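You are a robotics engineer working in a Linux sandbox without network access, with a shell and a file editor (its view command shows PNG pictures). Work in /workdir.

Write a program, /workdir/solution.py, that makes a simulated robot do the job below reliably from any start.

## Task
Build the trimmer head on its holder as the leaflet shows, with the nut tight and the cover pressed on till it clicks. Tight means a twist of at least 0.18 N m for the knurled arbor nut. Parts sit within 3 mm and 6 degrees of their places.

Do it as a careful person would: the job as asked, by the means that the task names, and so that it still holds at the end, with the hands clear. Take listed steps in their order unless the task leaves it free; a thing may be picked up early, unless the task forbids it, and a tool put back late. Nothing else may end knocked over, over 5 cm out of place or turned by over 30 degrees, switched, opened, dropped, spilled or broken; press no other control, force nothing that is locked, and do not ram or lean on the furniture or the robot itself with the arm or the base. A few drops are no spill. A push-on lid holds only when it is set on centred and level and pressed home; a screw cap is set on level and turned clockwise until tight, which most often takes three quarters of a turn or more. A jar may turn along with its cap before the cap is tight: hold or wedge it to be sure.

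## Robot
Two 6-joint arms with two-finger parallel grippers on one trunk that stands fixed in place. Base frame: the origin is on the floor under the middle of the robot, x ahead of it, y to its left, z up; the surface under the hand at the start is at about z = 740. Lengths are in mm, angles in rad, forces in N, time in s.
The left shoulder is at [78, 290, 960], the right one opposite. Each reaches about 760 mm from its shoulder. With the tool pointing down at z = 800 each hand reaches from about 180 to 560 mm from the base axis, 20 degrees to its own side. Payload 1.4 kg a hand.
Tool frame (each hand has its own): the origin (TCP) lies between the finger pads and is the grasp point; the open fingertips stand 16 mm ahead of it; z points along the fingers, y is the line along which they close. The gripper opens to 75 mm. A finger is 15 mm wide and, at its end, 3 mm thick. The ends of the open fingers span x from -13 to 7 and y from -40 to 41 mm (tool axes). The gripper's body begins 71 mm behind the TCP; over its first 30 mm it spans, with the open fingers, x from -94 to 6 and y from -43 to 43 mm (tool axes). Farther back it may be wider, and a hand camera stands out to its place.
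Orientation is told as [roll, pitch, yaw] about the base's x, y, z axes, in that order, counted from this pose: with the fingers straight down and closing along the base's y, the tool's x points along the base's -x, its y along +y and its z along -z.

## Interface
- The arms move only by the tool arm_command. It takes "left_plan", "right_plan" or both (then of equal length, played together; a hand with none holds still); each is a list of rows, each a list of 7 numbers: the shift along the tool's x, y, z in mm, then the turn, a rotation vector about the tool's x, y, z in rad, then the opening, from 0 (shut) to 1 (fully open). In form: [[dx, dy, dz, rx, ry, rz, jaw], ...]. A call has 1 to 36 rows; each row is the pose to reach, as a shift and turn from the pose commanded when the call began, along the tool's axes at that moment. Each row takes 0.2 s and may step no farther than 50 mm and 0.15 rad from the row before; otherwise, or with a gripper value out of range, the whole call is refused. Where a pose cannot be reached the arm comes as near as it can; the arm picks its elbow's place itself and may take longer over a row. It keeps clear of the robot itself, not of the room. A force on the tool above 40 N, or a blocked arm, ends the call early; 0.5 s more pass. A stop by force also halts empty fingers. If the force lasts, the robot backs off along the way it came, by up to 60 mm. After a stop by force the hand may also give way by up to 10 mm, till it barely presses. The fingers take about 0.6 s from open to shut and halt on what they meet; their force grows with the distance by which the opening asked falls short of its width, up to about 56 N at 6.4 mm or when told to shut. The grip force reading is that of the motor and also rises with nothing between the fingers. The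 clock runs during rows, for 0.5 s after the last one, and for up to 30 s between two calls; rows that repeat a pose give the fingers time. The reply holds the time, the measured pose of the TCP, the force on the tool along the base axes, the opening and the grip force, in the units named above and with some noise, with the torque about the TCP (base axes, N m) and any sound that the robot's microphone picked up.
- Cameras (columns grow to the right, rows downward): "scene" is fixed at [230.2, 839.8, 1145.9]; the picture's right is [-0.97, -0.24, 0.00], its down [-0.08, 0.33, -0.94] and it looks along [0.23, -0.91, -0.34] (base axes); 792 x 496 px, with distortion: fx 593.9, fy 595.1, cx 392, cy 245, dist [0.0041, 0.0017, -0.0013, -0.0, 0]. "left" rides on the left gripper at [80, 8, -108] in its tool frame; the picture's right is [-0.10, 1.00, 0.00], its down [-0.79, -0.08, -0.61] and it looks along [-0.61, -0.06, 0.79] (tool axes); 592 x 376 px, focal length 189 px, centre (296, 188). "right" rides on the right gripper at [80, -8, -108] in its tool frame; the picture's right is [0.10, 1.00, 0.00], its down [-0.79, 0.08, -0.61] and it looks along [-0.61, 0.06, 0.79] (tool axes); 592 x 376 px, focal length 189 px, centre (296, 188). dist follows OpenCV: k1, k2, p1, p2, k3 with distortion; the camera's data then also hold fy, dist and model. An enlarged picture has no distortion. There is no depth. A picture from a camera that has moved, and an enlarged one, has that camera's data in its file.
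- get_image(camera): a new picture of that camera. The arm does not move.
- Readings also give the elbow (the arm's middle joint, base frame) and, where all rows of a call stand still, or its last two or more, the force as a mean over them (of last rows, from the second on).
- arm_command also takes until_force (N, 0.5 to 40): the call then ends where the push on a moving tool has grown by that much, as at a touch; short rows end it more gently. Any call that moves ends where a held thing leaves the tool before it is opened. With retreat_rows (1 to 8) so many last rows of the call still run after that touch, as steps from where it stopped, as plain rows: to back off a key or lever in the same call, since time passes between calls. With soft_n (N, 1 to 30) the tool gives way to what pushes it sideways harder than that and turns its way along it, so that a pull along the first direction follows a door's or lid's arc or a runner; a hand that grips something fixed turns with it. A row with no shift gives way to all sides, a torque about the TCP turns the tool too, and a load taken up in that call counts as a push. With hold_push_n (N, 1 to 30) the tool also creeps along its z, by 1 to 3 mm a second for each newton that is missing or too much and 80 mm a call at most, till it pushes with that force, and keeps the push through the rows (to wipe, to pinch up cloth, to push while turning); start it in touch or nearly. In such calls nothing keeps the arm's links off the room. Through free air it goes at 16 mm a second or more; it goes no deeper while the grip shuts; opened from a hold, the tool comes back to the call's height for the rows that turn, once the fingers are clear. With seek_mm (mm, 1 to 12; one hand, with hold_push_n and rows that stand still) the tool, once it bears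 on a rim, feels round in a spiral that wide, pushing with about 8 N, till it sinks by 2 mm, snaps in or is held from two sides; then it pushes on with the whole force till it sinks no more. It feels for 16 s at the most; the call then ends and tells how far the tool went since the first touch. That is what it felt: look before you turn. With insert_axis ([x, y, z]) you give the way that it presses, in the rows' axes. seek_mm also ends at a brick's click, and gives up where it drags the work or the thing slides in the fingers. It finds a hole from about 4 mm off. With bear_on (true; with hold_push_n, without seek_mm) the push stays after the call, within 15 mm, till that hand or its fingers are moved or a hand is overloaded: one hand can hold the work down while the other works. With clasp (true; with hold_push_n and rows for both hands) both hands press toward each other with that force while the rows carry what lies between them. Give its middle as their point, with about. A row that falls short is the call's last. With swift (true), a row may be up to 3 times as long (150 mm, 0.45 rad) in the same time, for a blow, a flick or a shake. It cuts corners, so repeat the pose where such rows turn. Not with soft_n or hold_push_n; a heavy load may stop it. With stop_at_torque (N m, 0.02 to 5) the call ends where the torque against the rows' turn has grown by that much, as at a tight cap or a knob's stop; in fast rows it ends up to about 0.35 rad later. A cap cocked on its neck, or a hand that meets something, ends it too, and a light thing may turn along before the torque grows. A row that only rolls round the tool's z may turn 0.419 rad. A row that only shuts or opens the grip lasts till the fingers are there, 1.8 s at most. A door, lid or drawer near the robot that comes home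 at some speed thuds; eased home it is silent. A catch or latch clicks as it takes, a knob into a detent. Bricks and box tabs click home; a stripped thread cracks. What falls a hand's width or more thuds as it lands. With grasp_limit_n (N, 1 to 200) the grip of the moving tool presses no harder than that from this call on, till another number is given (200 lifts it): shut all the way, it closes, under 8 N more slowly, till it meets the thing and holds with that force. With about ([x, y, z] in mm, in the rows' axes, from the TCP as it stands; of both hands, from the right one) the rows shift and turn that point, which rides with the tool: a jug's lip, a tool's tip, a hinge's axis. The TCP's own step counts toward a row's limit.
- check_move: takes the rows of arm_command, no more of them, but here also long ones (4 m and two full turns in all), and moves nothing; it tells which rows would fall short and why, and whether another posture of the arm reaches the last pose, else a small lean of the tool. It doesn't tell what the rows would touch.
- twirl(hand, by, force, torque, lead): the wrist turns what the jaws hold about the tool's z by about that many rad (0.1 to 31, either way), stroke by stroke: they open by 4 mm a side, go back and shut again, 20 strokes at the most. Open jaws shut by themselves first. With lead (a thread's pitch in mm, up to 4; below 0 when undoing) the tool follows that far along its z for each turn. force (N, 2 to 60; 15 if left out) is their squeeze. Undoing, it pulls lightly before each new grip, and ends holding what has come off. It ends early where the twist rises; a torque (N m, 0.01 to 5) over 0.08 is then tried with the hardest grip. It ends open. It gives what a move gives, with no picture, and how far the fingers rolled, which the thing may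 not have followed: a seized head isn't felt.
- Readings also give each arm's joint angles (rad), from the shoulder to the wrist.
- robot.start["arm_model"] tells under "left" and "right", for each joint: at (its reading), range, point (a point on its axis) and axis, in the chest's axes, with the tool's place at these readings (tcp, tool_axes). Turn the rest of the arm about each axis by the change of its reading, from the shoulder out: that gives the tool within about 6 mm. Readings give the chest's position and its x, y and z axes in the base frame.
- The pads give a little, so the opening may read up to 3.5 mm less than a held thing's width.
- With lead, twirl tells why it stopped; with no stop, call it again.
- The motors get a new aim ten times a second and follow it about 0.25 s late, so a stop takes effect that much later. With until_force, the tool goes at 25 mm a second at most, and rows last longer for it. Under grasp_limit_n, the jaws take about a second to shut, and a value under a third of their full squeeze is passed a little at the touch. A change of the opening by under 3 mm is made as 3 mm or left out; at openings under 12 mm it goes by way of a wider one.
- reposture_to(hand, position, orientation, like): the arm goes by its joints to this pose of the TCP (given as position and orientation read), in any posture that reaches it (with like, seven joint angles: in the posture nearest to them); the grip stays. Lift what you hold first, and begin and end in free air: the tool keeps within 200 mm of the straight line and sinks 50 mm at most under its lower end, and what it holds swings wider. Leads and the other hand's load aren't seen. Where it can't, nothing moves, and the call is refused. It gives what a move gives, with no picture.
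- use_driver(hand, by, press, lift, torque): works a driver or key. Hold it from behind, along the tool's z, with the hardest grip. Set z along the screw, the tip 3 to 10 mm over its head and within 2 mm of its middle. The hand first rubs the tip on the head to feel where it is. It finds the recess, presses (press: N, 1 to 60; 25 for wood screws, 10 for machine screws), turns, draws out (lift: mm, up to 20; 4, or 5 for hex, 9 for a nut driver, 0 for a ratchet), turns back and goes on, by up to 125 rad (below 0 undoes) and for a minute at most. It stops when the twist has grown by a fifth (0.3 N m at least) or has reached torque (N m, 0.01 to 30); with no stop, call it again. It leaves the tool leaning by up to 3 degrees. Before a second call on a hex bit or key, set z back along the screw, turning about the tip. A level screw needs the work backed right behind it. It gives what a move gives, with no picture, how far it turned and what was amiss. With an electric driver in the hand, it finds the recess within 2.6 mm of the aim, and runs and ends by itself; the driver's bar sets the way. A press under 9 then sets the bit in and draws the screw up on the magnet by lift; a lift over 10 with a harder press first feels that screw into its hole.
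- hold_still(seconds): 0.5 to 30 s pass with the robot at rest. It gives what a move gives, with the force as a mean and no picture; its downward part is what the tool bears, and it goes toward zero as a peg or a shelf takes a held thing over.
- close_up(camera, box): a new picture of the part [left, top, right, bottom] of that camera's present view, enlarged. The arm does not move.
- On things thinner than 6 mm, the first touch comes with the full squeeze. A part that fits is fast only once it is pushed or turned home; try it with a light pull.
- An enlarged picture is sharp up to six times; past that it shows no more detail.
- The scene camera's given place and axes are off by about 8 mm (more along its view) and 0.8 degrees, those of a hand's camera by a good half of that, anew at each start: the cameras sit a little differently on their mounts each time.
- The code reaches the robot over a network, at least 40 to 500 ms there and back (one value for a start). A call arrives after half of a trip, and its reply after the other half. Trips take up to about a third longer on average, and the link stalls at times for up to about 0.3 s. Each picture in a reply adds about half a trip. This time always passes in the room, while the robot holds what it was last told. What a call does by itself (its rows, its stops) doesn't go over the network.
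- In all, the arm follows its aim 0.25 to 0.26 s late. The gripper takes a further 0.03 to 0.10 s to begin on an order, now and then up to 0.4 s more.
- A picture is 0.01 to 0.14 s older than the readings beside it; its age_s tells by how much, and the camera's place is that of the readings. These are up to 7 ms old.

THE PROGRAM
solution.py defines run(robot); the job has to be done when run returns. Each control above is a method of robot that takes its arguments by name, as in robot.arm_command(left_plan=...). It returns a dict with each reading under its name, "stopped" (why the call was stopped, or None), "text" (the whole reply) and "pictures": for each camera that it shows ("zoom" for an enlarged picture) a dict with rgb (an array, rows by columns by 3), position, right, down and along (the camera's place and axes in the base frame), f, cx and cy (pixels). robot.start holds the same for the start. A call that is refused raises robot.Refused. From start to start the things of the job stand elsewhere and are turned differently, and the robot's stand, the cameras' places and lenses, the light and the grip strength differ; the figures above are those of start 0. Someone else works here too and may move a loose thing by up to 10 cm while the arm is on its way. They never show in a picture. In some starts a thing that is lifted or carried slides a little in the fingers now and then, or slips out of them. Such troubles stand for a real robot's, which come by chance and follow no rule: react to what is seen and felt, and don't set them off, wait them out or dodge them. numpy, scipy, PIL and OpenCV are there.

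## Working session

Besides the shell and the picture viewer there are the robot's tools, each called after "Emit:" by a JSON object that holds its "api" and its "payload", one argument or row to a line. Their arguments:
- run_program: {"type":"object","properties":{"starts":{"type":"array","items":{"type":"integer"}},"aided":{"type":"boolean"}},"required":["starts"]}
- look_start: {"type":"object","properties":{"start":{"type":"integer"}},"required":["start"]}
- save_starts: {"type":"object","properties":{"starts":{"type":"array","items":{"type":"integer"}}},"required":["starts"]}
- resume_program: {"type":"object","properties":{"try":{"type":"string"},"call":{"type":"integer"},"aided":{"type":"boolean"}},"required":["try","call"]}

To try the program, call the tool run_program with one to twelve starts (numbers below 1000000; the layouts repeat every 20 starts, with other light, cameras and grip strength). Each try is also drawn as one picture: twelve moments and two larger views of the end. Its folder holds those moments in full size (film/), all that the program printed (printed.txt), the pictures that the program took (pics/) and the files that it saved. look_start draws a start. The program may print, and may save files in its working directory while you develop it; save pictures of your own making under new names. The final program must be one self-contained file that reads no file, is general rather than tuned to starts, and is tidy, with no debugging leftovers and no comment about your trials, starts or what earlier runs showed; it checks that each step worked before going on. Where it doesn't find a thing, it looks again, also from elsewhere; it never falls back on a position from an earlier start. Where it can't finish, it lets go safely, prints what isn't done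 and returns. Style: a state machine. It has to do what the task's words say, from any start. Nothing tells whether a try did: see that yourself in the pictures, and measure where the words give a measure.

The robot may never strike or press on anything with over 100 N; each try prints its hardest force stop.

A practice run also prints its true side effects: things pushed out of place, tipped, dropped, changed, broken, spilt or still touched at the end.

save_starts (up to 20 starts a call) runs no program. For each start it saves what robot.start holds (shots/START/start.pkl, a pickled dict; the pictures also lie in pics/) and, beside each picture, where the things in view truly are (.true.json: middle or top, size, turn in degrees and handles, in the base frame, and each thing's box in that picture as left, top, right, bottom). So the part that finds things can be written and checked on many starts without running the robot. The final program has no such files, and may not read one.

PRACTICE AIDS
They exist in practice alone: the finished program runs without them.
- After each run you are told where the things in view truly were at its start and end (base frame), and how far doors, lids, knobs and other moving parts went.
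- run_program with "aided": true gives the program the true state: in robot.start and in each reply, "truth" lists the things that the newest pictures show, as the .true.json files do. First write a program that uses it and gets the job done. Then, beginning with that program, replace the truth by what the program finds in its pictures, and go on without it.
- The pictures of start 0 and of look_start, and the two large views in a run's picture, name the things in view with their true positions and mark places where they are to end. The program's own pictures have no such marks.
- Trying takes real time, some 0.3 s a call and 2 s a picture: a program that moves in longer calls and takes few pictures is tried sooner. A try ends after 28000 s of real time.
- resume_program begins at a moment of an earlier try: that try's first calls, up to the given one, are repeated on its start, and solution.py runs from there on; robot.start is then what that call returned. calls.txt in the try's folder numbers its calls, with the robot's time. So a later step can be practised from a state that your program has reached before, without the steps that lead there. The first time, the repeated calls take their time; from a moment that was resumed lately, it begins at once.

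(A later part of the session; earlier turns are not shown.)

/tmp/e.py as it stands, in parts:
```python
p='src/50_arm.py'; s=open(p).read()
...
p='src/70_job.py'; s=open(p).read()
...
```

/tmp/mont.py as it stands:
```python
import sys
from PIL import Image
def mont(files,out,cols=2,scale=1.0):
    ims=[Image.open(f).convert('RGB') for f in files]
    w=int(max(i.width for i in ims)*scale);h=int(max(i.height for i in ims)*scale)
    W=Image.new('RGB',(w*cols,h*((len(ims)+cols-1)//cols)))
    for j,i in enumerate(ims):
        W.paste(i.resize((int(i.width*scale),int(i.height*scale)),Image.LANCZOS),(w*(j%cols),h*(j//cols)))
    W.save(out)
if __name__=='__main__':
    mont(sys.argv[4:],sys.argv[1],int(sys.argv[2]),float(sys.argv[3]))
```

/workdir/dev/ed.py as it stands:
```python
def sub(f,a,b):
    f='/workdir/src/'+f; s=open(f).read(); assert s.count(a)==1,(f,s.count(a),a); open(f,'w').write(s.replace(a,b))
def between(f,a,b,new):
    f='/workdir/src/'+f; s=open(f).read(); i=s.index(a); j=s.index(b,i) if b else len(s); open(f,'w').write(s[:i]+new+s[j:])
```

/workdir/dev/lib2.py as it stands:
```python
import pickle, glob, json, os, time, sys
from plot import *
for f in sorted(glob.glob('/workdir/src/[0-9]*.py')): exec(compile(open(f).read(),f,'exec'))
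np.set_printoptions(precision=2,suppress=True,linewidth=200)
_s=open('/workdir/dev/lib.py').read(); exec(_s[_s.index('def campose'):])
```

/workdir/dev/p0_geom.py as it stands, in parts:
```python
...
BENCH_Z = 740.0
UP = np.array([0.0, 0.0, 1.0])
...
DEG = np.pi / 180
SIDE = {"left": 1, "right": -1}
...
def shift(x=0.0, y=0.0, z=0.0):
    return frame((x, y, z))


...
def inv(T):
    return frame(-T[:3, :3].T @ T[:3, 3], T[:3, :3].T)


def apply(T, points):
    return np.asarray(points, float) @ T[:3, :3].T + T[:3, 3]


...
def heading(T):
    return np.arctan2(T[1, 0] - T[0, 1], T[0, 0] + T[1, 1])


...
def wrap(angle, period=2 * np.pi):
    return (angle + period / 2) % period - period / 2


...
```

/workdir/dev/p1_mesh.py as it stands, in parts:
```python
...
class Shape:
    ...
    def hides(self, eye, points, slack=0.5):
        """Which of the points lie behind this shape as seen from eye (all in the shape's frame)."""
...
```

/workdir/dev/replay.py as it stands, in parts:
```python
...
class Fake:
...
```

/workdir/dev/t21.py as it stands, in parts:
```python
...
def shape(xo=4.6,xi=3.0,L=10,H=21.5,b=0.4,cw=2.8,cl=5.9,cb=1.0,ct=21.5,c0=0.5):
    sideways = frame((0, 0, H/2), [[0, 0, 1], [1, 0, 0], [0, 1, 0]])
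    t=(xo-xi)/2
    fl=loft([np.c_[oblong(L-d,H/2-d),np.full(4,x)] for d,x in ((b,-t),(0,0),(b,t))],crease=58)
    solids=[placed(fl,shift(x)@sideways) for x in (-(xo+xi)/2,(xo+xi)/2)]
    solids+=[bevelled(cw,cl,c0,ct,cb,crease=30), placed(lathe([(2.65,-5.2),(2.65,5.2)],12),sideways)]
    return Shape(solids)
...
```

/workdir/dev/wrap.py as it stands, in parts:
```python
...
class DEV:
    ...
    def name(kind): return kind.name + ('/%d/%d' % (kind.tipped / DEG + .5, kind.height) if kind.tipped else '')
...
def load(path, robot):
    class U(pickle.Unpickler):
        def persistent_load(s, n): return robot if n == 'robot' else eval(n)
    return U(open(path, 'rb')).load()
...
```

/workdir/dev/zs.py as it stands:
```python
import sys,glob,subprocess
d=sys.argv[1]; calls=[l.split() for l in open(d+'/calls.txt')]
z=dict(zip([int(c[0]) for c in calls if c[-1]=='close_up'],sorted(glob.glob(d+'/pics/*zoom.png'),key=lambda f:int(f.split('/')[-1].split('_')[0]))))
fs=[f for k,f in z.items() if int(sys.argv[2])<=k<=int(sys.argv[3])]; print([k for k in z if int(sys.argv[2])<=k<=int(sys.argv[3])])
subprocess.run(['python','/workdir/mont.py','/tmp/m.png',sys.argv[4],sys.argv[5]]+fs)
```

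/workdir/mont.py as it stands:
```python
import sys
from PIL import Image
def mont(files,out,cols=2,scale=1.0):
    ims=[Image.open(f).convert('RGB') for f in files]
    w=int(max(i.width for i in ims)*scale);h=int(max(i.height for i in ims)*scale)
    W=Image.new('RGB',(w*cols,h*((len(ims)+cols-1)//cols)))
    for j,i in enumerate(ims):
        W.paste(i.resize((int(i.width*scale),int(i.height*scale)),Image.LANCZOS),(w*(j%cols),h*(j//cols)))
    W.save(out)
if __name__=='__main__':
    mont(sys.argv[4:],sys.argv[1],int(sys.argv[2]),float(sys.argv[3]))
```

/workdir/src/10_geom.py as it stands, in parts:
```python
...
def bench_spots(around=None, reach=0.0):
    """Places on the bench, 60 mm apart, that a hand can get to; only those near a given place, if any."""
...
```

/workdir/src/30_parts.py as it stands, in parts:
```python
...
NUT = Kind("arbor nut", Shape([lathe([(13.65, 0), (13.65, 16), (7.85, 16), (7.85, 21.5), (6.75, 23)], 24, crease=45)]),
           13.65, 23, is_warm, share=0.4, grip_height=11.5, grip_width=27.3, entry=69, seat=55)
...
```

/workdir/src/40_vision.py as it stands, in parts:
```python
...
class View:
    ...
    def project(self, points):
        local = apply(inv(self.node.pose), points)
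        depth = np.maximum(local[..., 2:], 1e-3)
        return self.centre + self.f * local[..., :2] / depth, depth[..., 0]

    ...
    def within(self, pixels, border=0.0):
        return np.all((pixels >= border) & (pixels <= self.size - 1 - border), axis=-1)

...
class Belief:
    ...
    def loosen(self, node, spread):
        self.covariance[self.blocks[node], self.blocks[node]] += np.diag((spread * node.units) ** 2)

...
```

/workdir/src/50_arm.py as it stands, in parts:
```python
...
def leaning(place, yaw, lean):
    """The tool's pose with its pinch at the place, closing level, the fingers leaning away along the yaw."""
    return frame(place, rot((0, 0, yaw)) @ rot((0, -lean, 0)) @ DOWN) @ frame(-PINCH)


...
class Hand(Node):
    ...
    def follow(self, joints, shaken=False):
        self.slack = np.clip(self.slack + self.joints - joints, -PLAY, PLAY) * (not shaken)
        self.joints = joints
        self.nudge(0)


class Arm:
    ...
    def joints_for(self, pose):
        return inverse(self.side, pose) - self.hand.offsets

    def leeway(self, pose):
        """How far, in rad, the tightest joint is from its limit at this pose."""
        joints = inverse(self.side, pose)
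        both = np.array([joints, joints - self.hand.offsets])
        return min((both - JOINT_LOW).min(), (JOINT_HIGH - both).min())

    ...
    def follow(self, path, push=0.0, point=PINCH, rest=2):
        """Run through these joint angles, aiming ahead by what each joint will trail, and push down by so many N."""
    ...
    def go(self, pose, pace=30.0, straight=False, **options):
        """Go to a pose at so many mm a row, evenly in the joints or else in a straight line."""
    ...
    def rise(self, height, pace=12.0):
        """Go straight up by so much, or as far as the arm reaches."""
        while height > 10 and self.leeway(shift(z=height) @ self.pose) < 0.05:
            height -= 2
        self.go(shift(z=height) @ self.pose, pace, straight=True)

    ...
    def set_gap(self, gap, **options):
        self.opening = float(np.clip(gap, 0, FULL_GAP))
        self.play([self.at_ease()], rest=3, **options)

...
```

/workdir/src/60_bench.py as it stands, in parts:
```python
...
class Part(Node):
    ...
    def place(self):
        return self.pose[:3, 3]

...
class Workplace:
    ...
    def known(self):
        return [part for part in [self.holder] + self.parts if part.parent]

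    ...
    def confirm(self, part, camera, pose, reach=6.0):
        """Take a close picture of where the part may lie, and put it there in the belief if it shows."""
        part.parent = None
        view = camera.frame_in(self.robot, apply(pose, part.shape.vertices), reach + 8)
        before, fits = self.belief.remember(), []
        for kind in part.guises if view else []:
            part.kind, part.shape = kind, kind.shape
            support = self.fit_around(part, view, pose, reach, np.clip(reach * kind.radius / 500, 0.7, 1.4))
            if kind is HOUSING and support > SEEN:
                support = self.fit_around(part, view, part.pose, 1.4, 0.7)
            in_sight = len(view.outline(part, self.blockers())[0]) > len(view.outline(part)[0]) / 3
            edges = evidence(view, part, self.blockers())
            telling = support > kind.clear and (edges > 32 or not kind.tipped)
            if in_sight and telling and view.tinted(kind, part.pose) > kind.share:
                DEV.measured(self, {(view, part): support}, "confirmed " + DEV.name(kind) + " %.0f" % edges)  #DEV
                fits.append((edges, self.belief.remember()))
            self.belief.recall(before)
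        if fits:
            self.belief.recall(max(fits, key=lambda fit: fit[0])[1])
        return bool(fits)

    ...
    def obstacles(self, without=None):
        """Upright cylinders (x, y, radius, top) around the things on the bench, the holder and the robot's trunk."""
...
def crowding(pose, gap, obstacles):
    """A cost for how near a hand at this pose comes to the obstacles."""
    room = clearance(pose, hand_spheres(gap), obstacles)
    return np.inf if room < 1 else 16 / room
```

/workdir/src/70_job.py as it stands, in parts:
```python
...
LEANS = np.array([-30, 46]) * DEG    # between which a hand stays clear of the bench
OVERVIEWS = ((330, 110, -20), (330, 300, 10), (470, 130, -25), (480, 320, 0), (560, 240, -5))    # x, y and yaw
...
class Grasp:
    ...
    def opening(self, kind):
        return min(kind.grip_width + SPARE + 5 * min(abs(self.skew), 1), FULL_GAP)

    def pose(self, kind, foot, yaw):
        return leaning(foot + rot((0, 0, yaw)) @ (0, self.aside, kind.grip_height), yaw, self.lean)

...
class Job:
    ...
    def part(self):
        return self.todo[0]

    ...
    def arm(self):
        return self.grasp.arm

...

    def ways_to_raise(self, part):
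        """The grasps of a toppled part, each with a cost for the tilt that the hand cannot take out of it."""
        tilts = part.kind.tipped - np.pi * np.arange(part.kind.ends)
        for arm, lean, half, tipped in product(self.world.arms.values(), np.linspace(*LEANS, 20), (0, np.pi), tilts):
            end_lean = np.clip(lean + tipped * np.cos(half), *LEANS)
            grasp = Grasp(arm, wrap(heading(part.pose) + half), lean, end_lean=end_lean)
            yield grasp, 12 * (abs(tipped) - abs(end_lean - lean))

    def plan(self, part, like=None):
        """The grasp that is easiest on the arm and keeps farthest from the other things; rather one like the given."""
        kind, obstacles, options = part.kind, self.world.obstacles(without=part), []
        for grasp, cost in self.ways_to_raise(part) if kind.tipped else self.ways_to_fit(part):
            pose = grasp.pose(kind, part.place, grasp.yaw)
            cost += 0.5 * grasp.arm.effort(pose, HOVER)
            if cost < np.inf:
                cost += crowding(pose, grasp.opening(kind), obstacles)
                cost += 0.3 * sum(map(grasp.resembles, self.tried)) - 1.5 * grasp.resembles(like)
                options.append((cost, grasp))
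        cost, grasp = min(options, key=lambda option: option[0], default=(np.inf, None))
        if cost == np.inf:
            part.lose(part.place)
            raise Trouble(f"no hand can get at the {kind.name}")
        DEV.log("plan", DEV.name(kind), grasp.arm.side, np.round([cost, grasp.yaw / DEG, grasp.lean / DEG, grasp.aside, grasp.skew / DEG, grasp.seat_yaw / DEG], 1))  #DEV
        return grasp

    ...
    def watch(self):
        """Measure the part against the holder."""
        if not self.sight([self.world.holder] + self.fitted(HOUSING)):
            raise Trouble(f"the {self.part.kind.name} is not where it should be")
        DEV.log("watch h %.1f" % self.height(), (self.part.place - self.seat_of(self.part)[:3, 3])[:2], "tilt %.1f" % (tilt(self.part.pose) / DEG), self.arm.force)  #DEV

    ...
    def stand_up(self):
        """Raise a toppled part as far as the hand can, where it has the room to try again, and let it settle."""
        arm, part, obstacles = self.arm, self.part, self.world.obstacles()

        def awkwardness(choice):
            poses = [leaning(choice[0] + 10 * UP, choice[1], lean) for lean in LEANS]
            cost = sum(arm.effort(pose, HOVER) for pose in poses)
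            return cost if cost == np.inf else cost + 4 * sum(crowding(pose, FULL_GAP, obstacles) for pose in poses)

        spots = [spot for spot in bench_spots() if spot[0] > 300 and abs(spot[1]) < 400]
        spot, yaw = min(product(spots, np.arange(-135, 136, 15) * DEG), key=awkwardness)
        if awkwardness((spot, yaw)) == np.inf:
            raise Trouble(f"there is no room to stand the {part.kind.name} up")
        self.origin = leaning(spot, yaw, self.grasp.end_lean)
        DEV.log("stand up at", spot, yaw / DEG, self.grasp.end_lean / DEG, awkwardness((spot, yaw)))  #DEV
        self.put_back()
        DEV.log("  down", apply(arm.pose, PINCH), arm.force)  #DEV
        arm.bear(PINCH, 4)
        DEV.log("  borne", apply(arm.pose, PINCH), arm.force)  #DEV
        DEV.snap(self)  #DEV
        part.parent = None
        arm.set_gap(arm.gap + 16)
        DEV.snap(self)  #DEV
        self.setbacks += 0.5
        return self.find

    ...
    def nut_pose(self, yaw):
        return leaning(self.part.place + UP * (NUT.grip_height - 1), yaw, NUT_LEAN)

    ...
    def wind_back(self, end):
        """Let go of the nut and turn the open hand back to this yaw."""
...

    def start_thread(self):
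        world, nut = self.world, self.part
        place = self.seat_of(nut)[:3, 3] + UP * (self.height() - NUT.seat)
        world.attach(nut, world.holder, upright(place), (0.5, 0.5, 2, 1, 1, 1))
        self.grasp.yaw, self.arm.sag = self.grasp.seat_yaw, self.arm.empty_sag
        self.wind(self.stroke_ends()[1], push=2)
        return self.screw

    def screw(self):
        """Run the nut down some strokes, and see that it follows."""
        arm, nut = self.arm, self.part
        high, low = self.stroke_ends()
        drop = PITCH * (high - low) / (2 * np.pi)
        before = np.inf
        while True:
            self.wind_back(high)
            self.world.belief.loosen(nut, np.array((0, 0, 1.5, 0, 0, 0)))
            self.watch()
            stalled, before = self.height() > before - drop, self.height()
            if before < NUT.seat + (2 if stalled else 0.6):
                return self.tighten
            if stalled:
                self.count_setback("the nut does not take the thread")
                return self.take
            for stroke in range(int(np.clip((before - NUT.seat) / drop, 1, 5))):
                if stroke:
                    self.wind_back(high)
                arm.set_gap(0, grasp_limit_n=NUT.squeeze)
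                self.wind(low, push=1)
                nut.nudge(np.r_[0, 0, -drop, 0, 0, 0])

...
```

View /tmp/m.png

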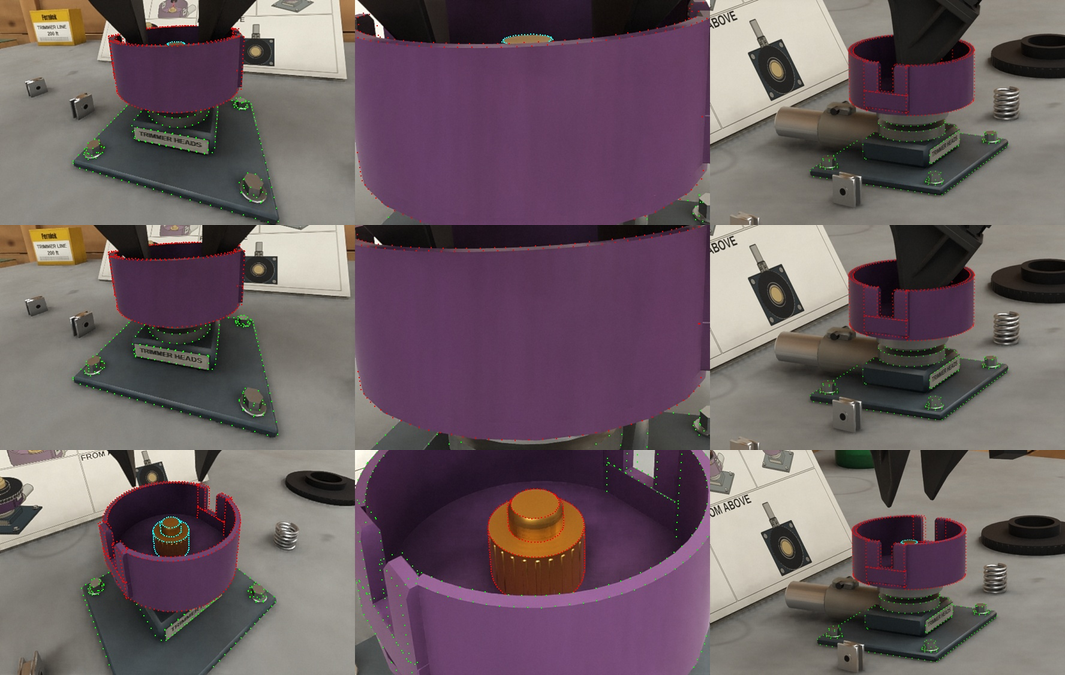

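```bash
cd /workdir && PYTHONPATH=dev python - <<'E'
from ed import *
sub('70_job.py','''            self.wind_back(high)
            self.world.belief.loosen(nut, np.array((0, 0, 1.5, 0, 0, 0)))
            self.watch()
            stalled''','''            self.watch_nut()
            self.wind_back(high)
            stalled''')
sub('70_job.py','''    def start_thread(self):''','''    def watch_nut(self):
        """Let go of the nut and measure it from higher up, where the housing's wall does not hide it."""
        self.arm.set_gap(NUT.grip_width + 14)
        self.arm.rise(20, 6)
        self.world.belief.loosen(self.part, np.array((0, 0, 1.5, 0, 0, 0)))
        self.watch()
        self.arm.go(self.nut_pose(self.grasp.yaw), 6, straight=True)

    def start_thread(self):''')
E
d=runs/046_start406; grep -v "guess\|cpu\|settle\|grip error\|candidates\|wind \|spring\|spool" $d/log.txt | cut -c1-150 | sed -n '/find:eyelet/,$p' | grep -v "^\[[0-9]* [0-9]*s\] $\|recover\|== find\|== approach"| head -120
```

```text
[517 1210s] KNOCK (1.57, 0)
[517 1210s] plan line eyelet left [ 3.7 28.4 40.   0.   0.   0.2]
[522 1226s]   v097 confirmed line eyelet 81 l:eyel 42
[522 1226s] plan line eyelet/90/21 left [-15.1 -61.8  46.    0.    0.    0. ]
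[527 1234s]   v098 0/1 l:eyel 38 | s:eyel 41,f 70,f 64
[531 1243s] gap 19.4 [-1.77 -0.15  0.14]
[534 1245s]   v099 0/1 l:eyel 50 | s:eyel 38
[534 1245s] in hand [-0.1  0.6 -0.6  0.4 -0.4  1.1] 19.4
[541 1259s]   v100 snap
[541 1259s] KNOCKED
[554 1267s]   v104 confirmed line eyelet 104 s:eyel 48
[559 1318s]   v105 confirmed line eyelet/90/10 69 l:eyel 40
[559 1318s] plan line eyelet/90/10 left [  3.9 -75.1  46.    0.    0.    0. ]
[562 1349s] SETBACK the line eyelet is not where it was seen
[574 1360s]   v109 confirmed line eyelet 102 s:eyel 48
[576 1360s]   v110 confirmed line eyelet/90/10 70 s:eyel 38
[576 1360s] SETBACK no hand can get at the line eyelet
[588 1411s]   v114 confirmed line eyelet 102 s:eyel 48
[612 1526s]   v115 confirmed line eyelet/90/10 101 l:eyel 46
[612 1526s] SETBACK no hand can get at the line eyelet
[623 1562s]   v119 confirmed line eyelet 102 s:eyel 48
[632 1613s]   v120 confirmed line eyelet 21 l:eyel 33
[632 1613s] plan line eyelet left [ 10.8 -30.9  25.    0.   78.    0.2]
[635 1645s] SETBACK the line eyelet is not where it was seen
[650 1655s]   v124 confirmed line eyelet 103 s:eyel 48
[671 1766s]   v125 confirmed line eyelet/90/10 92 l:eyel 49
[671 1766s] SETBACK no hand can get at the line eyelet
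[682 1801s]   v129 confirmed line eyelet 103 s:eyel 48
[690 1852s]   v130 confirmed line eyelet 29 l:eyel 31
[690 1852s] plan line eyelet left [ 10.1 -39.5  28.    0.  -90.    0.2]
[693 1883s] SETBACK the line eyelet is not where it was seen
[708 1894s]   v134 confirmed line eyelet 111 s:eyel 51
[714 1945s]   v135 confirmed line eyelet 26 l:eyel 35
[714 1945s] plan line eyelet right [ 10.4 -40.9  31.    0.  -90.    0.2]
[719 1984s] SETBACK the line eyelet is not where it was seen
[734 1994s]   v139 confirmed line eyelet 105 s:eyel 49
[739 2045s]   v140 confirmed line eyelet 25 l:eyel 33
[739 2045s]   v141 confirmed line eyelet/90/20 35 l:eyel 26
[739 2045s] plan line eyelet/90/20 right [12.5 97.  46.   0.   0.   0. ]
[744 2085s]   v142 confirmed line eyelet 29 r:eyel 32
[744 2085s]   v143 confirmed line eyelet/90/10 38 r:eyel 32
[746 2085s]   v144 2/12 r:eyel 22 | s:eyel 19,f 21,f 31
[746 2085s] plan line eyelet/90/10 right [  4.7 110.7  46.    0.    0.    0. ]
[749 2093s]   v145 1/2 r:eyel 20 | s:eyel 15,f 55,f 42
[749 2093s] SETBACK the line eyelet is gone from under the hand
[761 2103s]   v149 confirmed line eyelet 105 s:eyel 49
[770 2156s]   v150 confirmed line eyelet 65 l:eyel 39
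[770 2156s]   v151 confirmed line eyelet/90/20 47 l:eyel 28
[770 2156s] plan line eyelet left [ 11.  -12.9  22.    0.  -48.    0.2]
[773 2191s]   v152 confirmed line eyelet 91 l:eyel 36
[775 2191s]   v153 1/2 l:eyel 41 | s:eyel 12,f 66
[775 2191s] plan line eyelet left [ 11.5 -57.7  22.    0.  -90.    0.2]
[781 2200s]   v154 0/1 l:eyel 37 | s:eyel 45,f 71,f 48
[781 2200s] == take:eyelet
[785 2208s] gap 19.8 [ 0.   -0.08 -0.1 ]
[786 2210s] == move_aside:eyelet
[791 2218s] == give_up:eyelet
```

```bash
cd /workdir && cat > dev/t75.py <<'E'
exec(open('/workdir/dev/replay.py').read())
exec(open('/workdir/dev/topple.py').read())
d='/workdir/runs/046_start406'
f=Fake(d)
for n in (559,576,612,671):
    job=load(d+'/s%03d.pkl'%n,f)[0]; w=job.world; p=job.part
    print(n,p.place.round(),heading(p.pose)/DEG,p.kind.tipped,[(q.kind.name[-6:],q.place[:2].round().tolist()) for q in w.known() if q.parent is w.bench])
    for side,arm in w.arms.items():
      for half in (0,np.pi):
        g=[Grasp(arm,wrap(heading(p.pose)+half),l*DEG) for l in (10,25,35,46,52)]
        print('  ',side,round(g[0].yaw/DEG),[(round(arm.leeway(x.pose(p.kind,p.place,x.yaw)),2),round(arm.leeway(shift(z=50)@x.pose(p.kind,p.place,x.yaw)),2),round(crowding(x.pose(p.kind,p.place,x.yaw),x.opening(p.kind),w.obstacles(without=p)),1)) for x in g])
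E
python dev/t75.py | sed 's/np.float64//g'; d=runs/046_start406; python mont.py /tmp/m.png 3 0.6 $d/v105.jpg $d/v110.jpg $d/v115.jpg $d/v120.jpg $d/v130.jpg $d/v135.jpg
```

```text
559 [604. 173. 740.] -75.07221317586814 1.5707963267948966 [('holder', [564.0, 3.0]), ('eyelet', [604.0, 173.0]), ('eyelet', [462.0, 121.0]), ('spring', [451.0, -15.0]), (' spool', [429.0, -274.0]), (' cover', [662.0, -230.0])]
   left -75 [((-0.1), (-0.1), 0.5), ((0.21), (-0.1), 0.3), ((0.51), (0.43), 0.2), ((0.69), (0.65), 0.2), ((0.61), (0.61), 0.2)]
   left 105 [((-0.1), (-0.1), 0.7), ((-0.18), (-0.24), 1.4), ((-0.27), (-0.34), inf), ((-0.4), (-0.48), inf), ((-0.49), (-0.57), inf)]
   right -75 [((-0.12), (-0.12), 0.5), ((-0.18), (-0.25), 0.3), ((-0.28), (-0.35), 0.2), ((-0.42), (-0.49), 0.2), ((-0.51), (-0.57), 0.2)]
   right 105 [((-0.12), (-0.12), 0.7), ((-0.12), (-0.12), 1.4), ((-0.12), (-0.12), inf), ((-0.12), (-0.12), inf), ((-0.12), (-0.12), inf)]
576 [632. 245.   1.] 100.31972504636236 1.5707963267948966 [('holder', [564.0, 3.0]), ('eyelet', [463.0, 121.0]), ('spring', [451.0, -14.0]), (' spool', [429.0, -274.0]), (' cover', [662.0, -230.0])]
   left 100 [((-0.47), (-0.43), 0.3), ((-0.45), (-0.41), 0.5), ((-0.44), (-0.41), 0.6), ((-0.44), (-0.4), 0.7), ((-0.44), (-0.4), 0.7)]
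   left -80 [((-0.47), (-0.43), 0.2), ((-0.48), (-0.45), 0.2), ((-0.5), (-0.46), 0.2), ((-0.51), (-0.48), 0.2), ((-0.52), (-0.48), 0.2)]
   right 100 [((-0.31), (-0.28), 0.3), ((-0.34), (-0.3), 0.5), ((-0.36), (-0.33), 0.6), ((-0.39), (-0.36), 0.7), ((-0.41), (-0.37), 0.7)]
   right -80 [((-0.31), (-0.27), 0.2), ((-0.29), (-0.27), 0.2), ((-0.35), (-0.35), 0.2), ((-0.46), (-0.46), 0.2), ((-0.53), (-0.53), 0.2)]
612 [640. 241.   1.] -79.82729627815132 1.5707963267948966 [('holder', [564.0, 3.0]), ('eyelet', [463.0, 121.0]), ('spring', [451.0, -14.0]), (' spool', [429.0, -274.0]), (' cover', [662.0, -230.0])]
   left -80 [((-0.46), (-0.42), 0.2), ((-0.48), (-0.44), 0.2), ((-0.49), (-0.45), 0.2), ((-0.5), (-0.47), 0.2), ((-0.51), (-0.48), 0.2)]
   left 100 [((-0.46), (-0.42), 0.3), ((-0.44), (-0.41), 0.4), ((-0.44), (-0.4), 0.5), ((-0.43), (-0.39), 0.6), ((-0.43), (-0.39), 0.6)]
   right -80 [((-0.31), (-0.27), 0.2), ((-0.29), (-0.26), 0.2), ((-0.34), (-0.34), 0.2), ((-0.45), (-0.45), 0.2), ((-0.53), (-0.53), 0.2)]
   right 100 [((-0.31), (-0.27), 0.3), ((-0.34), (-0.3), 0.4), ((-0.36), (-0.32), 0.5), ((-0.39), (-0.35), 0.6), ((-0.41), (-0.37), 0.6)]
671 [641. 242.   1.] -80.57417798978796 1.5707963267948966 [('holder', [564.0, 3.0]), ('eyelet', [463.0, 121.0]), ('spring', [451.0, -14.0]), (' spool', [429.0, -274.0]), (' cover', [662.0, -230.0])]
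   left -81 [((-0.46), (-0.42), 0.2), ((-0.47), (-0.44), 0.2), ((-0.49), (-0.45), 0.2), ((-0.5), (-0.47), 0.2), ((-0.51), (-0.47), 0.2)]
   left 99 [((-0.46), (-0.42), 0.3), ((-0.44), (-0.41), 0.4), ((-0.44), (-0.4), 0.5), ((-0.43), (-0.4), 0.6), ((-0.43), (-0.4), 0.6)]
   right -81 [((-0.31), (-0.27), 0.2), ((-0.29), (-0.27), 0.2), ((-0.35), (-0.35), 0.2), ((-0.46), (-0.46), 0.2), ((-0.54), (-0.54), 0.2)]
   right 99 [((-0.31), (-0.27), 0.3), ((-0.34), (-0.3), 0.4), ((-0.36), (-0.32), 0.5), ((-0.39), (-0.35), 0.6), ((-0.41), (-0.37), 0.6)]
```

View /tmp/m.png

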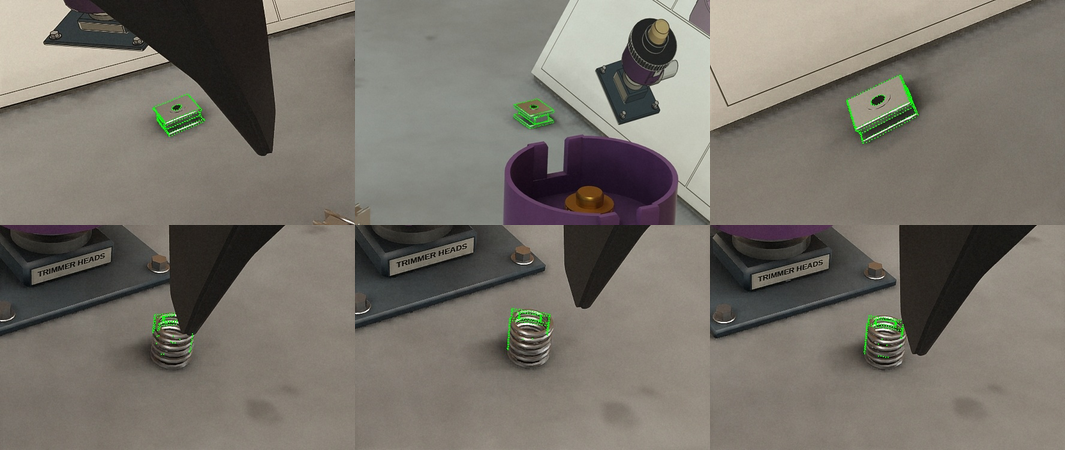

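```bash
cd /workdir && cat runs/03[3-9]_*/log.txt runs/04*/log.txt | grep "confirmed" | grep -v / | python -c "
import sys,collections
d=collections.defaultdict(list)
for l in sys.stdin:
    t=l.split()
    try: d[t[-2]].append((int(t[-3]),int(t[-1])))
    except: pass
for k in sorted(d): print(k,len(d[k]),' '.join('%d/%d'%x for x in sorted(set(d[k]))[:14]))
"; d=runs/046_start407; grep -v "guess\|cpu\|settle\|grip error\|candidates\|wind \|spring\|spool" $d/log.txt | cut -c1-150 | sed -n '/KNOCK (1.57, 1.5/,$p' | grep -v "^\[[0-9]* [0-9]*s\] $\|recover\|== find\|== approach"| head -120
```

```text
l:cup 1 98/42
l:eyel 57 18/26 19/30 21/33 23/28 25/28 25/33 26/35 27/28 27/32 29/26 29/30 29/31 33/27 36/30
l:hold 0 
l:hous 4 156/44 177/48 188/52 191/49
l:nut 15 62/39 90/45 90/51 91/43 92/53 93/53 95/52 99/46 106/50 107/48 107/51 108/51 108/52 109/51
l:spoo 0 
l:spri 7 69/24 69/25 72/24 73/25 74/26 81/29 84/29
r:cove 1 175/56
r:cup 5 109/45 113/47 118/48 135/55 162/66
r:eyel 2 22/26 29/32
r:hold 0 
r:nut 16 44/26 84/46 93/47 93/54 95/46 96/46 96/47 97/47 100/55 101/46 104/47 105/49 108/51 109/43
r:spoo 1 173/63
r:spri 9 80/22 81/21 110/37 114/32 119/35 121/32 139/41 145/39 148/38
s:cove 70 147/49 148/49 149/55 151/55 153/56 154/56 156/56 156/57 156/58 158/57 167/62 167/63 167/64 168/51
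s:cup 29 108/48 110/45 110/48 111/47 111/48 112/48 113/48 113/49 113/50 114/49 114/51 116/51 117/51 118/47
s:eyel 173 17/29 36/35 37/33 37/34 38/32 38/34 39/35 39/36 40/36 40/37 43/38 45/37 46/39 47/40
s:hold 26 96/42 97/43 98/43 99/42 99/43 99/44 99/47 100/42 107/45 108/45 109/45 111/45 111/50 114/49
s:hous 29 129/47 132/48 147/50 151/55 155/46 156/46 158/43 158/47 161/48 162/49 164/49 165/49 165/50 166/50
s:nut 45 54/45 55/45 60/52 67/43 67/46 69/46 69/47 69/48 69/50 70/48 70/49 71/45 71/48 73/46
s:spoo 69 158/48 166/50 167/51 168/51 169/49 169/50 169/51 170/49 170/50 170/51 171/50 171/51 171/52 172/50
s:spri 116 66/30 74/41 75/34 76/35 76/36 77/35 77/36 78/35 78/36 78/37 79/36 79/37 80/35 80/36
[540 1356s] KNOCK (1.57, 1.5707963267948966)
[540 1356s] plan line eyelet left [ 2.4 31.4 34.   0.   0.   1.2]
[544 1363s]   v116 confirmed line eyelet 71 l:eyel 35
[544 1363s] plan line eyelet/90/21 left [-13.9  30.3  46.    0.    0.    0. ]
[549 1368s]   v117 0/1 l:eyel 34 | s:eyel 36,f 63
[553 1379s] gap 9.0 [-1.35  0.8  -0.04]
[556 1381s]   v118 0/1 l:eyel 51 | s:eyel 35
[556 1381s] in hand [-0.5  0.7 -0.8  0.6 -1.5 -1. ] 9.0
[563 1393s]   v119 snap
[563 1393s] KNOCKED
[573 1402s]   v123 confirmed line eyelet 49 s:eyel 26
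[573 1402s]   v124 confirmed line eyelet/90/20 80 s:eyel 35
[573 1402s] plan line eyelet/90/20 left [  4.2 -87.7  46.    0.    0.    0. ]
[576 1447s]   v125 confirmed line eyelet/90/20 43 l:eyel 32
[578 1447s]   v126 4/5 l:eyel 23 | s:eyel 35,f 76,f 51
[578 1447s] plan line eyelet/90/20 left [  2.7 -88.7  46.    0.    0.    0. ]
[581 1454s]   v127 0/1 l:eyel 33 | s:eyel 32,f 53,f 64
[581 1454s] == take:eyelet
[585 1464s] gap 9.0 [-0.67 -0.07  0.47]
[588 1465s]   v128 0/1 l:eyel 36 | s:eyel 16
[588 1465s]   v129 0/12 l:eyel 36 | s:eyel 17
[588 1465s] in hand [ 4.4 -3.4  8.3  1.2 -1.5 -3.4] 9.0
[588 1465s] == stand_up:eyelet
[588 1465s] stand up at [330. 390. 740.] 75.0 -29.999999999999996 4.335875554807464
[592 1480s]   down [333.04 393.18 755.45] [-2.06 -0.95  3.21]
[593 1482s]   borne [332.93 393.51 755.36] [-0.04  0.23  4.04]
[594 1482s]   v130 snap
[596 1484s]   v131 snap
[640 1664s]   v135 confirmed line eyelet 27 l:eyel 28
[640 1664s] plan line eyelet left [ 2.1  4.1 43.   0.   0.   1.1]
[643 1693s]   v136 confirmed line eyelet 33 l:eyel 27
[643 1693s]   v137 confirmed line eyelet/90/20 44 l:eyel 27
[645 1693s]   v138 0/1 l:eyel 28 | s:eyel 2,f 0,f 9
[645 1693s] plan line eyelet/90/20 left [ 1.9 -1.7 46.   0.   0.   0. ]
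[648 1699s]   v139 0/1 l:eyel 20 | s:eyel 3,f 1,f 11
[648 1699s] SETBACK the line eyelet is gone from under the hand
[690 1855s]   v143 confirmed line eyelet 23 l:eyel 28
[690 1855s] plan line eyelet left [ 2.3 -2.2 40.   0.   0.   1.1]
[693 1886s]   v144 confirmed line eyelet 37 l:eyel 30
[693 1886s]   v145 confirmed line eyelet/90/20 33 l:eyel 26
[695 1886s]   v146 0/1 l:eyel 30 | s:eyel 2,f 8,f 1
[695 1886s] plan line eyelet left [ 0.6 -3.4 37.   0.   0.   1.1]
[698 1892s]   v147 0/1 l:eyel 19 | s:eyel 3,f 5,f 6
[698 1892s] SETBACK the line eyelet is gone from under the hand
[738 2050s]   v151 confirmed line eyelet 29 l:eyel 30
[738 2050s]   v152 confirmed line eyelet/90/20 32 l:eyel 28
[738 2050s] plan line eyelet/90/20 left [ 3.9 -2.8 46.   0.   0.   0. ]
[741 2082s]   v153 confirmed line eyelet 48 l:eyel 31
[741 2082s]   v154 confirmed line eyelet/90/20 62 l:eyel 33
[743 2082s]   v155 0/1 l:eyel 33 | s:eyel 1,f 11,f 0
[743 2082s] plan line eyelet/90/20 left [ 2.4 -3.8 46.   0.   0.   0. ]
[746 2088s]   v156 0/1 l:eyel 6 | s:eyel 0,f 12,f 9
[746 2088s] SETBACK the line eyelet is gone from under the hand
[833 2458s] SETBACK the line eyelet is nowhere to be seen
[875 2646s]   v163 confirmed line eyelet 27 l:eyel 32
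[875 2646s] plan line eyelet left [ 3.  -1.6 37.   0.   0.   1.1]
[878 2676s]   v164 confirmed line eyelet 44 l:eyel 32
[878 2676s]   v165 confirmed line eyelet/90/20 48 l:eyel 33
[880 2676s]   v166 11/12 l:eyel 31 | s:eyel 0,f 18,f 3
[880 2676s] plan line eyelet/90/20 left [ 2.9 -0.5 46.   0.   0.   0. ]
[883 2683s]   v167 0/12 l:eyel 27 | s:eyel 0,f 16,f 11
[883 2683s] == take:eyelet
[887 2695s] gap 0.0 [-0.19  0.06 -0.11]
[887 2695s] SETBACK the fingers have not got the line eyelet
[913 2786s]   v171 confirmed line eyelet 18 l:eyel 26
[913 2786s] plan line eyelet left [ 2.9 17.6 31.   0.  18.   1.1]
[916 2816s] SETBACK the line eyelet is not where it was seen
[943 2908s]   v175 confirmed line eyelet 19 l:eyel 30
[943 2908s] plan line eyelet left [ 3.1  0.1 31.   0.   0.   1.1]
[946 2937s]   v176 confirmed line eyelet 36 l:eyel 34
[946 2937s]   v177 confirmed line eyelet/90/20 38 l:eyel 33
[948 2937s]   v178 6/12 l:eyel 25 | s:eyel 0,f 0,f 36
[948 2937s] plan line eyelet/90/20 left [ 3.2 -0.8 46.   0.   0.   0. ]
[951 2946s]   v179 0/1 l:eyel 28 | s:eyel 0,f 7,f 13
[951 2946s] == take:eyelet
[955 2957s] gap 0.0 [-1.44 -0.11 -0.23]
[955 2957s] SETBACK the fingers have not got the line eyelet
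[1002 3142s]   v183 confirmed line eyelet 29 l:eyel 26
[1002 3142s] plan line eyelet left [ 4.  19.6 46.   0.  18.   1.1]
[1005 3172s] SETBACK the line eyelet is not where it was seen
[1005 3172s] == give_up:eyelet
```

```bash
cd /workdir && PYTHONPATH=dev python - <<'E'
from ed import *
sub('60_bench.py','''            telling = support > kind.clear and (edges > 32 or not kind.tipped)
            if in_sight and telling and view''','''            if in_sight and support > kind.clear and edges > 32 and view''')
between('70_job.py','    def ways_to_raise','    def plan(','''    def ways_to_raise(self, part):
        """The grasps of a toppled part, each with a cost for the tilt that the hand cannot take out of it."""
        leans, angles = np.linspace(*LEANS, 20), np.arange(4) * np.pi / 2
        tilts = part.kind.tipped - np.pi * np.arange(part.kind.ends)
        for arm, lean, angle, tipped in product(self.world.arms.values(), leans, angles, tilts):
            end_lean = np.clip(lean + tipped * np.cos(angle), *LEANS)
            grasp = Grasp(arm, wrap(heading(part.pose) + angle), lean, skew=wrap(angle, np.pi), end_lean=end_lean)
            yield grasp, 12 * (abs(tipped) - abs(end_lean - lean))

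''')
E
cat > dev/t76.py <<'E'
exec(open('/workdir/dev/replay.py').read())
exec(open('/workdir/dev/topple.py').read())
for d in ('/workdir/runs/046_start407','/workdir/runs/046_start401'):
    f=Fake(d); job=f.job('find'); w=job.world
    def seen(cam,p,lim):
        px,dep=cam.whole.project(p); return bool(cam.whole.within(px,4) and dep>30 and px[1]<lim)
    def hidden(cam,p,nodes):
        eye=cam.pose[:3,3]; return any(o.shape.hides(apply(inv(o.pose),eye),apply(inv(o.pose),p[None]+10*UP))[0] for o in nodes)
    S=bench_spots(); cnt=np.zeros(len(S),int); sc=[seen(w.scene,p,1e4) for p in S]
    for arm,(x,y,yaw) in product(w.arms.values(),OVERVIEWS):
        sg=SIDE[arm.side]; T=leaning((x+20,y*sg,BENCH_Z+160),yaw*sg*DEG,20*DEG); assert arm.leeway(T)>0.05,(x,y,arm.leeway(T)); arm.hand.follow(arm.joints_for(T))
        near=bench_spots(arm.camera.pose[:3,3],340)
        cnt+=[bool((np.abs(near-p).sum(1)<1).any() and seen(arm.camera,p,arm.camera.whole.centre[1]) and not hidden(arm.camera,p,arm.fingers+[arm.body])) for p in S]
    for x in range(750,260,-60):
        print(x,' '.join(next(('%s%d'%('s' if s else '.',c) for p,s,c in zip(S,sc,cnt) if p[0]==x and p[1]==y),'  ') for y in range(450,-451,-60)))
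E
python dev/t76.py
```

```text
750 .1 s2 s1 s2 s2 s2 s2       s2 s2 s2 s2 s2 s2 s1
690 s2 s3 s2 s2 s3 s3 s2 s3 s3 s3 s3 s3 s2 s3 s3 s2
630 s2 s3 s3 s3 s3 s3 s5 s4 s5 s4 s3 s3 s3 s3 s3 s2
570 s3 s3 s5 s4 s5 s6 s6 s6 s6 s6 s5 s5 s5 s5 s3 s3
510 s2 s3 s3 s4 s4 s6 s7 s9 s9 s7 s6 s4 s4 s3 s3 s2
450 .1 s3 s3 s3 s3 s6 s6 s7 s6 s6 s6 s3 s3 s3 s3 s1
390 .1 .1 s1 s2 s2 s4 s4 s6 s6 s4 s4 s2 s2 s1 s1 s1
330 .1 .1 s1 s1 s2 s4 s4 s4 s4 s4 s4 s2 s1 s1 s1 s1
270 .0 .0 .0 s0 s1 s1 s1 s2 s2 s1 s1 s1 s0 s0 s0 s0
750 s1 s2 s2 s2 s2 s2 s2       s2 s2 s3 s3 s2 s2 s2
690 s2 s3 s3 s2 s3 s3 s2 s3 s3 s2 s3 s3 s2 s2 s3 s2
630 s2 s3 s3 s3 s3 s3 s4 s4 s4 s4 s4 s4 s3 s3 s3 s2
570 s3 s3 s5 s5 s5 s6 s6 s6 s6 s6 s5 s5 s4 s5 s3 s3
510 s2 s3 s3 s4 s4 s6 s7 s9 s9 s7 s6 s4 s3 s3 s3 s2
450 .1 s3 s3 s3 s3 s6 s6 s6 s6 s6 s6 s3 s3 s3 s2 s1
390 .1 s1 s1 s2 s2 s4 s4 s6 s6 s4 s4 s2 s2 s1 s1 s1
330 .1 s1 s1 s1 s2 s4 s4 s3 s4 s4 s4 s2 s1 s1 s1 s1
270 .0 .0 s0 s0 s1 s1 s1 s2 s2 s1 s1 s1 s0 s0 s0 s0
```

```bash
cd /workdir && PYTHONPATH=dev python - <<'E'
from ed import *
sub('70_job.py','''        spots = [spot for spot in bench_spots() if spot[0] > 300 and abs(spot[1]) < 400]
''','''        scene = self.world.scene.whole
        spots = [spot for spot in bench_spots()
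                 if spot[0] > 300 and abs(spot[1]) < 400 and scene.within(scene.project(spot)[0], 25)]
''')
E
./tbuild.sh False
```

```text
(no output)
```

Emit:
{"api": "run_program", "payload": {
  "starts": [402,406,407,408]
}}

```text
start 402: the program ran to its end; ended at 2031 s after 911 calls; force stops 0; side effects: none; picture: runs/047_start402/film.png
truly, at the start (base frame, mm): guard cup middle [407.0, 183.0, 746.0], turned -107.0 degrees; spool housing middle [432.0, 313.0, 759.0], turned -100.0 degrees; line eyelet middle [575.0, 210.0, 751.0], turned -106.0 degrees; line eyelet middle [551.0, 107.0, 751.0], turned -101.0 degrees; spool spring middle [527.0, -137.0, 752.0], turned -84.0 degrees; wound spool middle [405.0, -234.0, 771.0], turned -83.0 degrees; knurled arbor nut middle [378.0, -30.0, 751.0], turned -106.0 degrees; spool cover middle [556.0, -314.0, 750.0], turned -99.0 degrees
truly, at the end (base frame, mm): guard cup middle [549.0, 0.0, 784.0], turned -135.0 degrees; spool housing middle [550.0, 0.0, 810.0], turned -88.0 degrees; line eyelet middle [548.0, 45.0, 818.0], turned -88.0 degrees; spool spring middle [549.0, 0.0, 823.0], turned -93.0 degrees; wound spool middle [550.0, -1.0, 831.0], turned -56.0 degrees; knurled arbor nut middle [550.0, 0.0, 806.0], turned 41.0 degrees; spool cover middle [550.0, 0.0, 833.0], turned -70.0 degrees
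setback: the spool housing is not where it was seen
the trimmer head is built

start 406: the program ran to its end; ended at 1891 s after 922 calls; force stops 0; side effects: none; picture: runs/047_start406/film.png
truly, at the start (base frame, mm): guard cup middle [358.0, 92.0, 746.0], turned -68.0 degrees; spool housing middle [486.0, 329.0, 759.0], turned -114.0 degrees; line eyelet middle [582.0, 209.0, 751.0], turned -63.0 degrees; line eyelet middle [449.0, 121.0, 751.0], turned -56.0 degrees; spool spring middle [437.0, -14.0, 752.0], turned -90.0 degrees; wound spool middle [414.0, -276.0, 771.0], turned -84.0 degrees; knurled arbor nut middle [333.0, -24.0, 751.0], turned -130.0 degrees; spool cover middle [648.0, -232.0, 750.0], turned -116.0 degrees
truly, at the end (base frame, mm): guard cup middle [550.0, 1.0, 784.0], turned -76.0 degrees; spool housing middle [550.0, 0.0, 810.0], turned -88.0 degrees; line eyelet middle [549.0, 45.0, 818.0], turned -88.0 degrees; line eyelet middle [551.0, -45.0, 818.0], turned -88.0 degrees; spool spring middle [550.0, -1.0, 823.0], turned -152.0 degrees; wound spool middle [550.0, 0.0, 831.0], turned -61.0 degrees; knurled arbor nut middle [550.0, 0.0, 806.0], turned -11.0 degrees; spool cover middle [550.0, 0.0, 833.0], turned -92.0 degrees
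the trimmer head is built

start 407: the program ran to its end; ended at 3983 s after 1124 calls; force stops 0; side effects: none; picture: runs/047_start407/film.png
truly, at the start (base frame, mm): guard cup middle [473.0, 126.0, 746.0], turned -117.0 degrees; spool housing middle [584.0, 273.0, 759.0], turned -100.0 degrees; line eyelet middle [512.0, 194.0, 751.0], turned -65.0 degrees; line eyelet middle [596.0, 139.0, 751.0], turned -58.0 degrees; spool spring middle [495.0, -137.0, 752.0], turned -113.0 degrees; wound spool middle [428.0, -227.0, 771.0], turned -93.0 degrees; knurled arbor nut middle [413.0, -108.0, 751.0], turned -122.0 degrees; spool cover middle [600.0, -324.0, 750.0], turned -76.0 degrees
truly, at the end (base frame, mm): guard cup middle [549.0, 0.0, 784.0], turned -134.0 degrees; spool housing middle [550.0, 0.0, 810.0], turned -88.0 degrees; line eyelet middle [552.0, -45.0, 818.0], turned -88.0 degrees; spool spring middle [495.0, -137.0, 752.0], turned -113.0 degrees; wound spool middle [428.0, -227.0, 771.0], turned -93.0 degrees; knurled arbor nut middle [550.0, 0.0, 806.0], turned 159.0 degrees; spool cover middle [600.0, -324.0, 750.0], turned -76.0 degrees
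setback: the line eyelet is nowhere to be seen
setback: no hand can get at the line eyelet
setback: the line eyelet is nowhere to be seen
setback: the line eyelet is nowhere to be seen
setback: no hand can get at the line eyelet
setback: the line eyelet is not where it was seen
setback: the line eyelet is not where it was seen
setback: the line eyelet is not where it was seen
not done: line eyelet, spool spring, wound spool, spool cover

start 408: the program ran to its end; ended at 1955 s after 905 calls; force stops 0; side effects: none; picture: runs/047_start408/film.png
truly, at the start (base frame, mm): guard cup middle [347.0, 98.0, 746.0], turned -118.0 degrees; spool housing middle [401.0, 288.0, 759.0], turned -73.0 degrees; line eyelet middle [463.0, 179.0, 751.0], turned -112.0 degrees; line eyelet middle [531.0, 168.0, 751.0], turned -112.0 degrees; spool spring middle [454.0, -80.0, 752.0], turned -59.0 degrees; wound spool middle [438.0, -281.0, 771.0], turned -110.0 degrees; knurled arbor nut middle [394.0, -84.0, 751.0], turned -99.0 degrees; spool cover middle [602.0, -321.0, 750.0], turned -120.0 degrees
truly, at the end (base frame, mm): guard cup middle [549.0, 0.0, 784.0], turned -141.0 degrees; spool housing middle [550.0, 0.0, 810.0], turned -88.0 degrees; line eyelet middle [552.0, -45.0, 818.0], turned -88.0 degrees; line eyelet middle [548.0, 45.0, 818.0], turned 92.0 degrees; spool spring middle [550.0, 0.0, 823.0], turned 13.0 degrees; wound spool middle [550.0, 0.0, 831.0], turned -70.0 degrees; knurled arbor nut middle [550.0, 0.0, 806.0], turned -130.0 degrees; spool cover middle [550.0, 0.0, 833.0], turned -83.0 degrees
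setback: the spool spring is not where it was seen
the trimmer head is built
```

```bash
cd /workdir && d=runs/047_start407; grep -v "guess\|cpu\|settle\|grip error\|wind \|spring\|spool" $d/log.txt | cut -c1-200 | sed -n '/KNOCK (1.57, 1.5/,$p' | grep -v "^\[[0-9]* [0-9]*s\] $\|recover\|== find\|== approach\|candidates" | head -60; grep "snap" $d/log.txt | tail -3
```

```text
[483 1121s] KNOCK (1.57, 1.5707963267948966)
[483 1121s] plan line eyelet left [ 2.9 -1.7 25.   0.   0.   1.2]
[486 1128s]   v099 confirmed line eyelet 75 l:eyel 35
[486 1128s] plan line eyelet/90/21 left [-13.6  -3.8 -26.    0.    0.    0. ]
[491 1134s]   v100 0/1 l:eyel 26 | s:eyel 37,f 62,f 67
[495 1145s] gap 9.0 [-1.49  0.29  0.12]
[498 1147s]   v101 0/1 l:eyel 40 | s:eyel 36
[498 1147s] in hand [-0.5  0.6  0.   0.6  0.2  0.4] 9.0
[505 1158s]   v102 snap
[505 1158s] KNOCKED
[515 1165s]   v106 confirmed line eyelet/90/20 76 s:eyel 29
[515 1165s] plan line eyelet/90/20 right [ 4.  19.6 46.   0.   0.   0. ]
[518 1212s]   v107 confirmed line eyelet 42 r:eyel 29
[518 1212s]   v108 confirmed line eyelet/90/20 62 r:eyel 38
[520 1212s]   v109 0/1 r:eyel 39 | s:eyel 28,f 46
[520 1212s] plan line eyelet/90/20 right [ 2.6 18.9 46.   0.   0.   0. ]
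[523 1218s]   v110 0/1 r:eyel 34 | s:eyel 27,f 53
[523 1218s] == take:eyelet
[527 1227s] gap 9.0 [-0.05 -0.35 -0.02]
[530 1229s]   v111 0/1 r:eyel 47 | s:eyel 30
[530 1229s] in hand [-2.5 -2.2  4.4 -0.4 -0.9 -0.6] 9.0
[530 1229s] == stand_up:eyelet
[530 1229s] stand up at [ 330. -390.  740.] -75.0 -29.999999999999996 4.421599959634763
[534 1243s]   down [ 329.92 -390.82  750.49] [-1.08  0.81  2.51]
[535 1246s]   borne [ 329.77 -391.51  750.49] [-1.01  0.46  3.75]
[537 1246s]   v112 snap
[540 1248s]   v113 snap
[625 1610s] SETBACK the line eyelet is nowhere to be seen
[688 1904s]   v120 confirmed line eyelet/90/10 34 r:eyel 26
[688 1904s] SETBACK no hand can get at the line eyelet
[772 2303s] SETBACK the line eyelet is nowhere to be seen
[858 2704s] SETBACK the line eyelet is nowhere to be seen
[935 3084s]   v130 confirmed line eyelet/90/10 37 r:eyel 26
[935 3084s] SETBACK no hand can get at the line eyelet
[990 3350s]   v134 confirmed line eyelet/90/10 40 r:eyel 28
[990 3350s] plan line eyelet/90/10 right [12.  38.9 22.   0.   0.   0. ]
[993 3387s] SETBACK the line eyelet is not where it was seen
[1058 3664s]   v138 confirmed line eyelet/90/10 36 r:eyel 29
[1058 3664s] plan line eyelet/90/10 right [ 20.2  -5.9  10.    0.  -90.    0. ]
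[1061 3699s] SETBACK the line eyelet is not where it was seen
[1117 3938s]   v142 confirmed line eyelet 33 r:eyel 26
[1117 3938s]   v143 confirmed line eyelet/90/10 36 r:eyel 31
[1117 3938s] plan line eyelet/90/10 right [11.  11.9 34.   0.   0.   0. ]
[1120 3973s] SETBACK the line eyelet is not where it was seen
[1120 3973s] == give_up:eyelet
[505 1158s]   v102 snap
[537 1246s]   v112 snap
[540 1248s]   v113 snap
```

```bash
cd /workdir && d=runs/047_start407; sed -n '/v113 snap/,/nowhere/p' $d/log.txt | sed '/nowhere/q' | grep "candidates line eyelet right" | cut -c1-200; python dev/zs.py $d 546 549 2 0.6; cp /tmp/m.png /tmp/m1.png; python mont.py /tmp/m.png 1 0.6 $d/v113.jpg
```

```text
[593 1474s] candidates line eyelet right [(0.09, [446.0, -279.0]), (0.08, [591.0, -106.0]), (0.07, [516.0, 88.0]), (0.06, [526.0, -322.0]), (0.06, [477.0, -69.0])]
[600 1507s] candidates line eyelet right [(0.13, [549.0, -210.0]), (0.07, [591.0, -212.0]), (0.07, [453.0, -270.0]), (0.07, [576.0, -393.0]), (0.07, [480.0, -160.0])]
[608 1537s] candidates line eyelet right [(0.07, [540.0, -294.0]), (0.06, [710.0, -38.0]), (0.06, [776.0, -153.0]), (0.05, [692.0, -66.0]), (0.05, [690.0, -68.0])]
[615 1575s] candidates line eyelet right [(0.08, [585.0, -394.0]), (0.07, [566.0, -390.0]), (0.07, [566.0, -390.0]), (0.07, [699.0, -62.0]), (0.07, [628.0, -50.0])]
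[622 1610s] candidates line eyelet right [(0.08, [732.0, -144.0]), (0.08, [696.0, 50.0]), (0.06, [714.0, -57.0]), (0.06, [507.0, -93.0]), (0.06, [744.0, -302.0])]
[546, 547, 548, 549]
```

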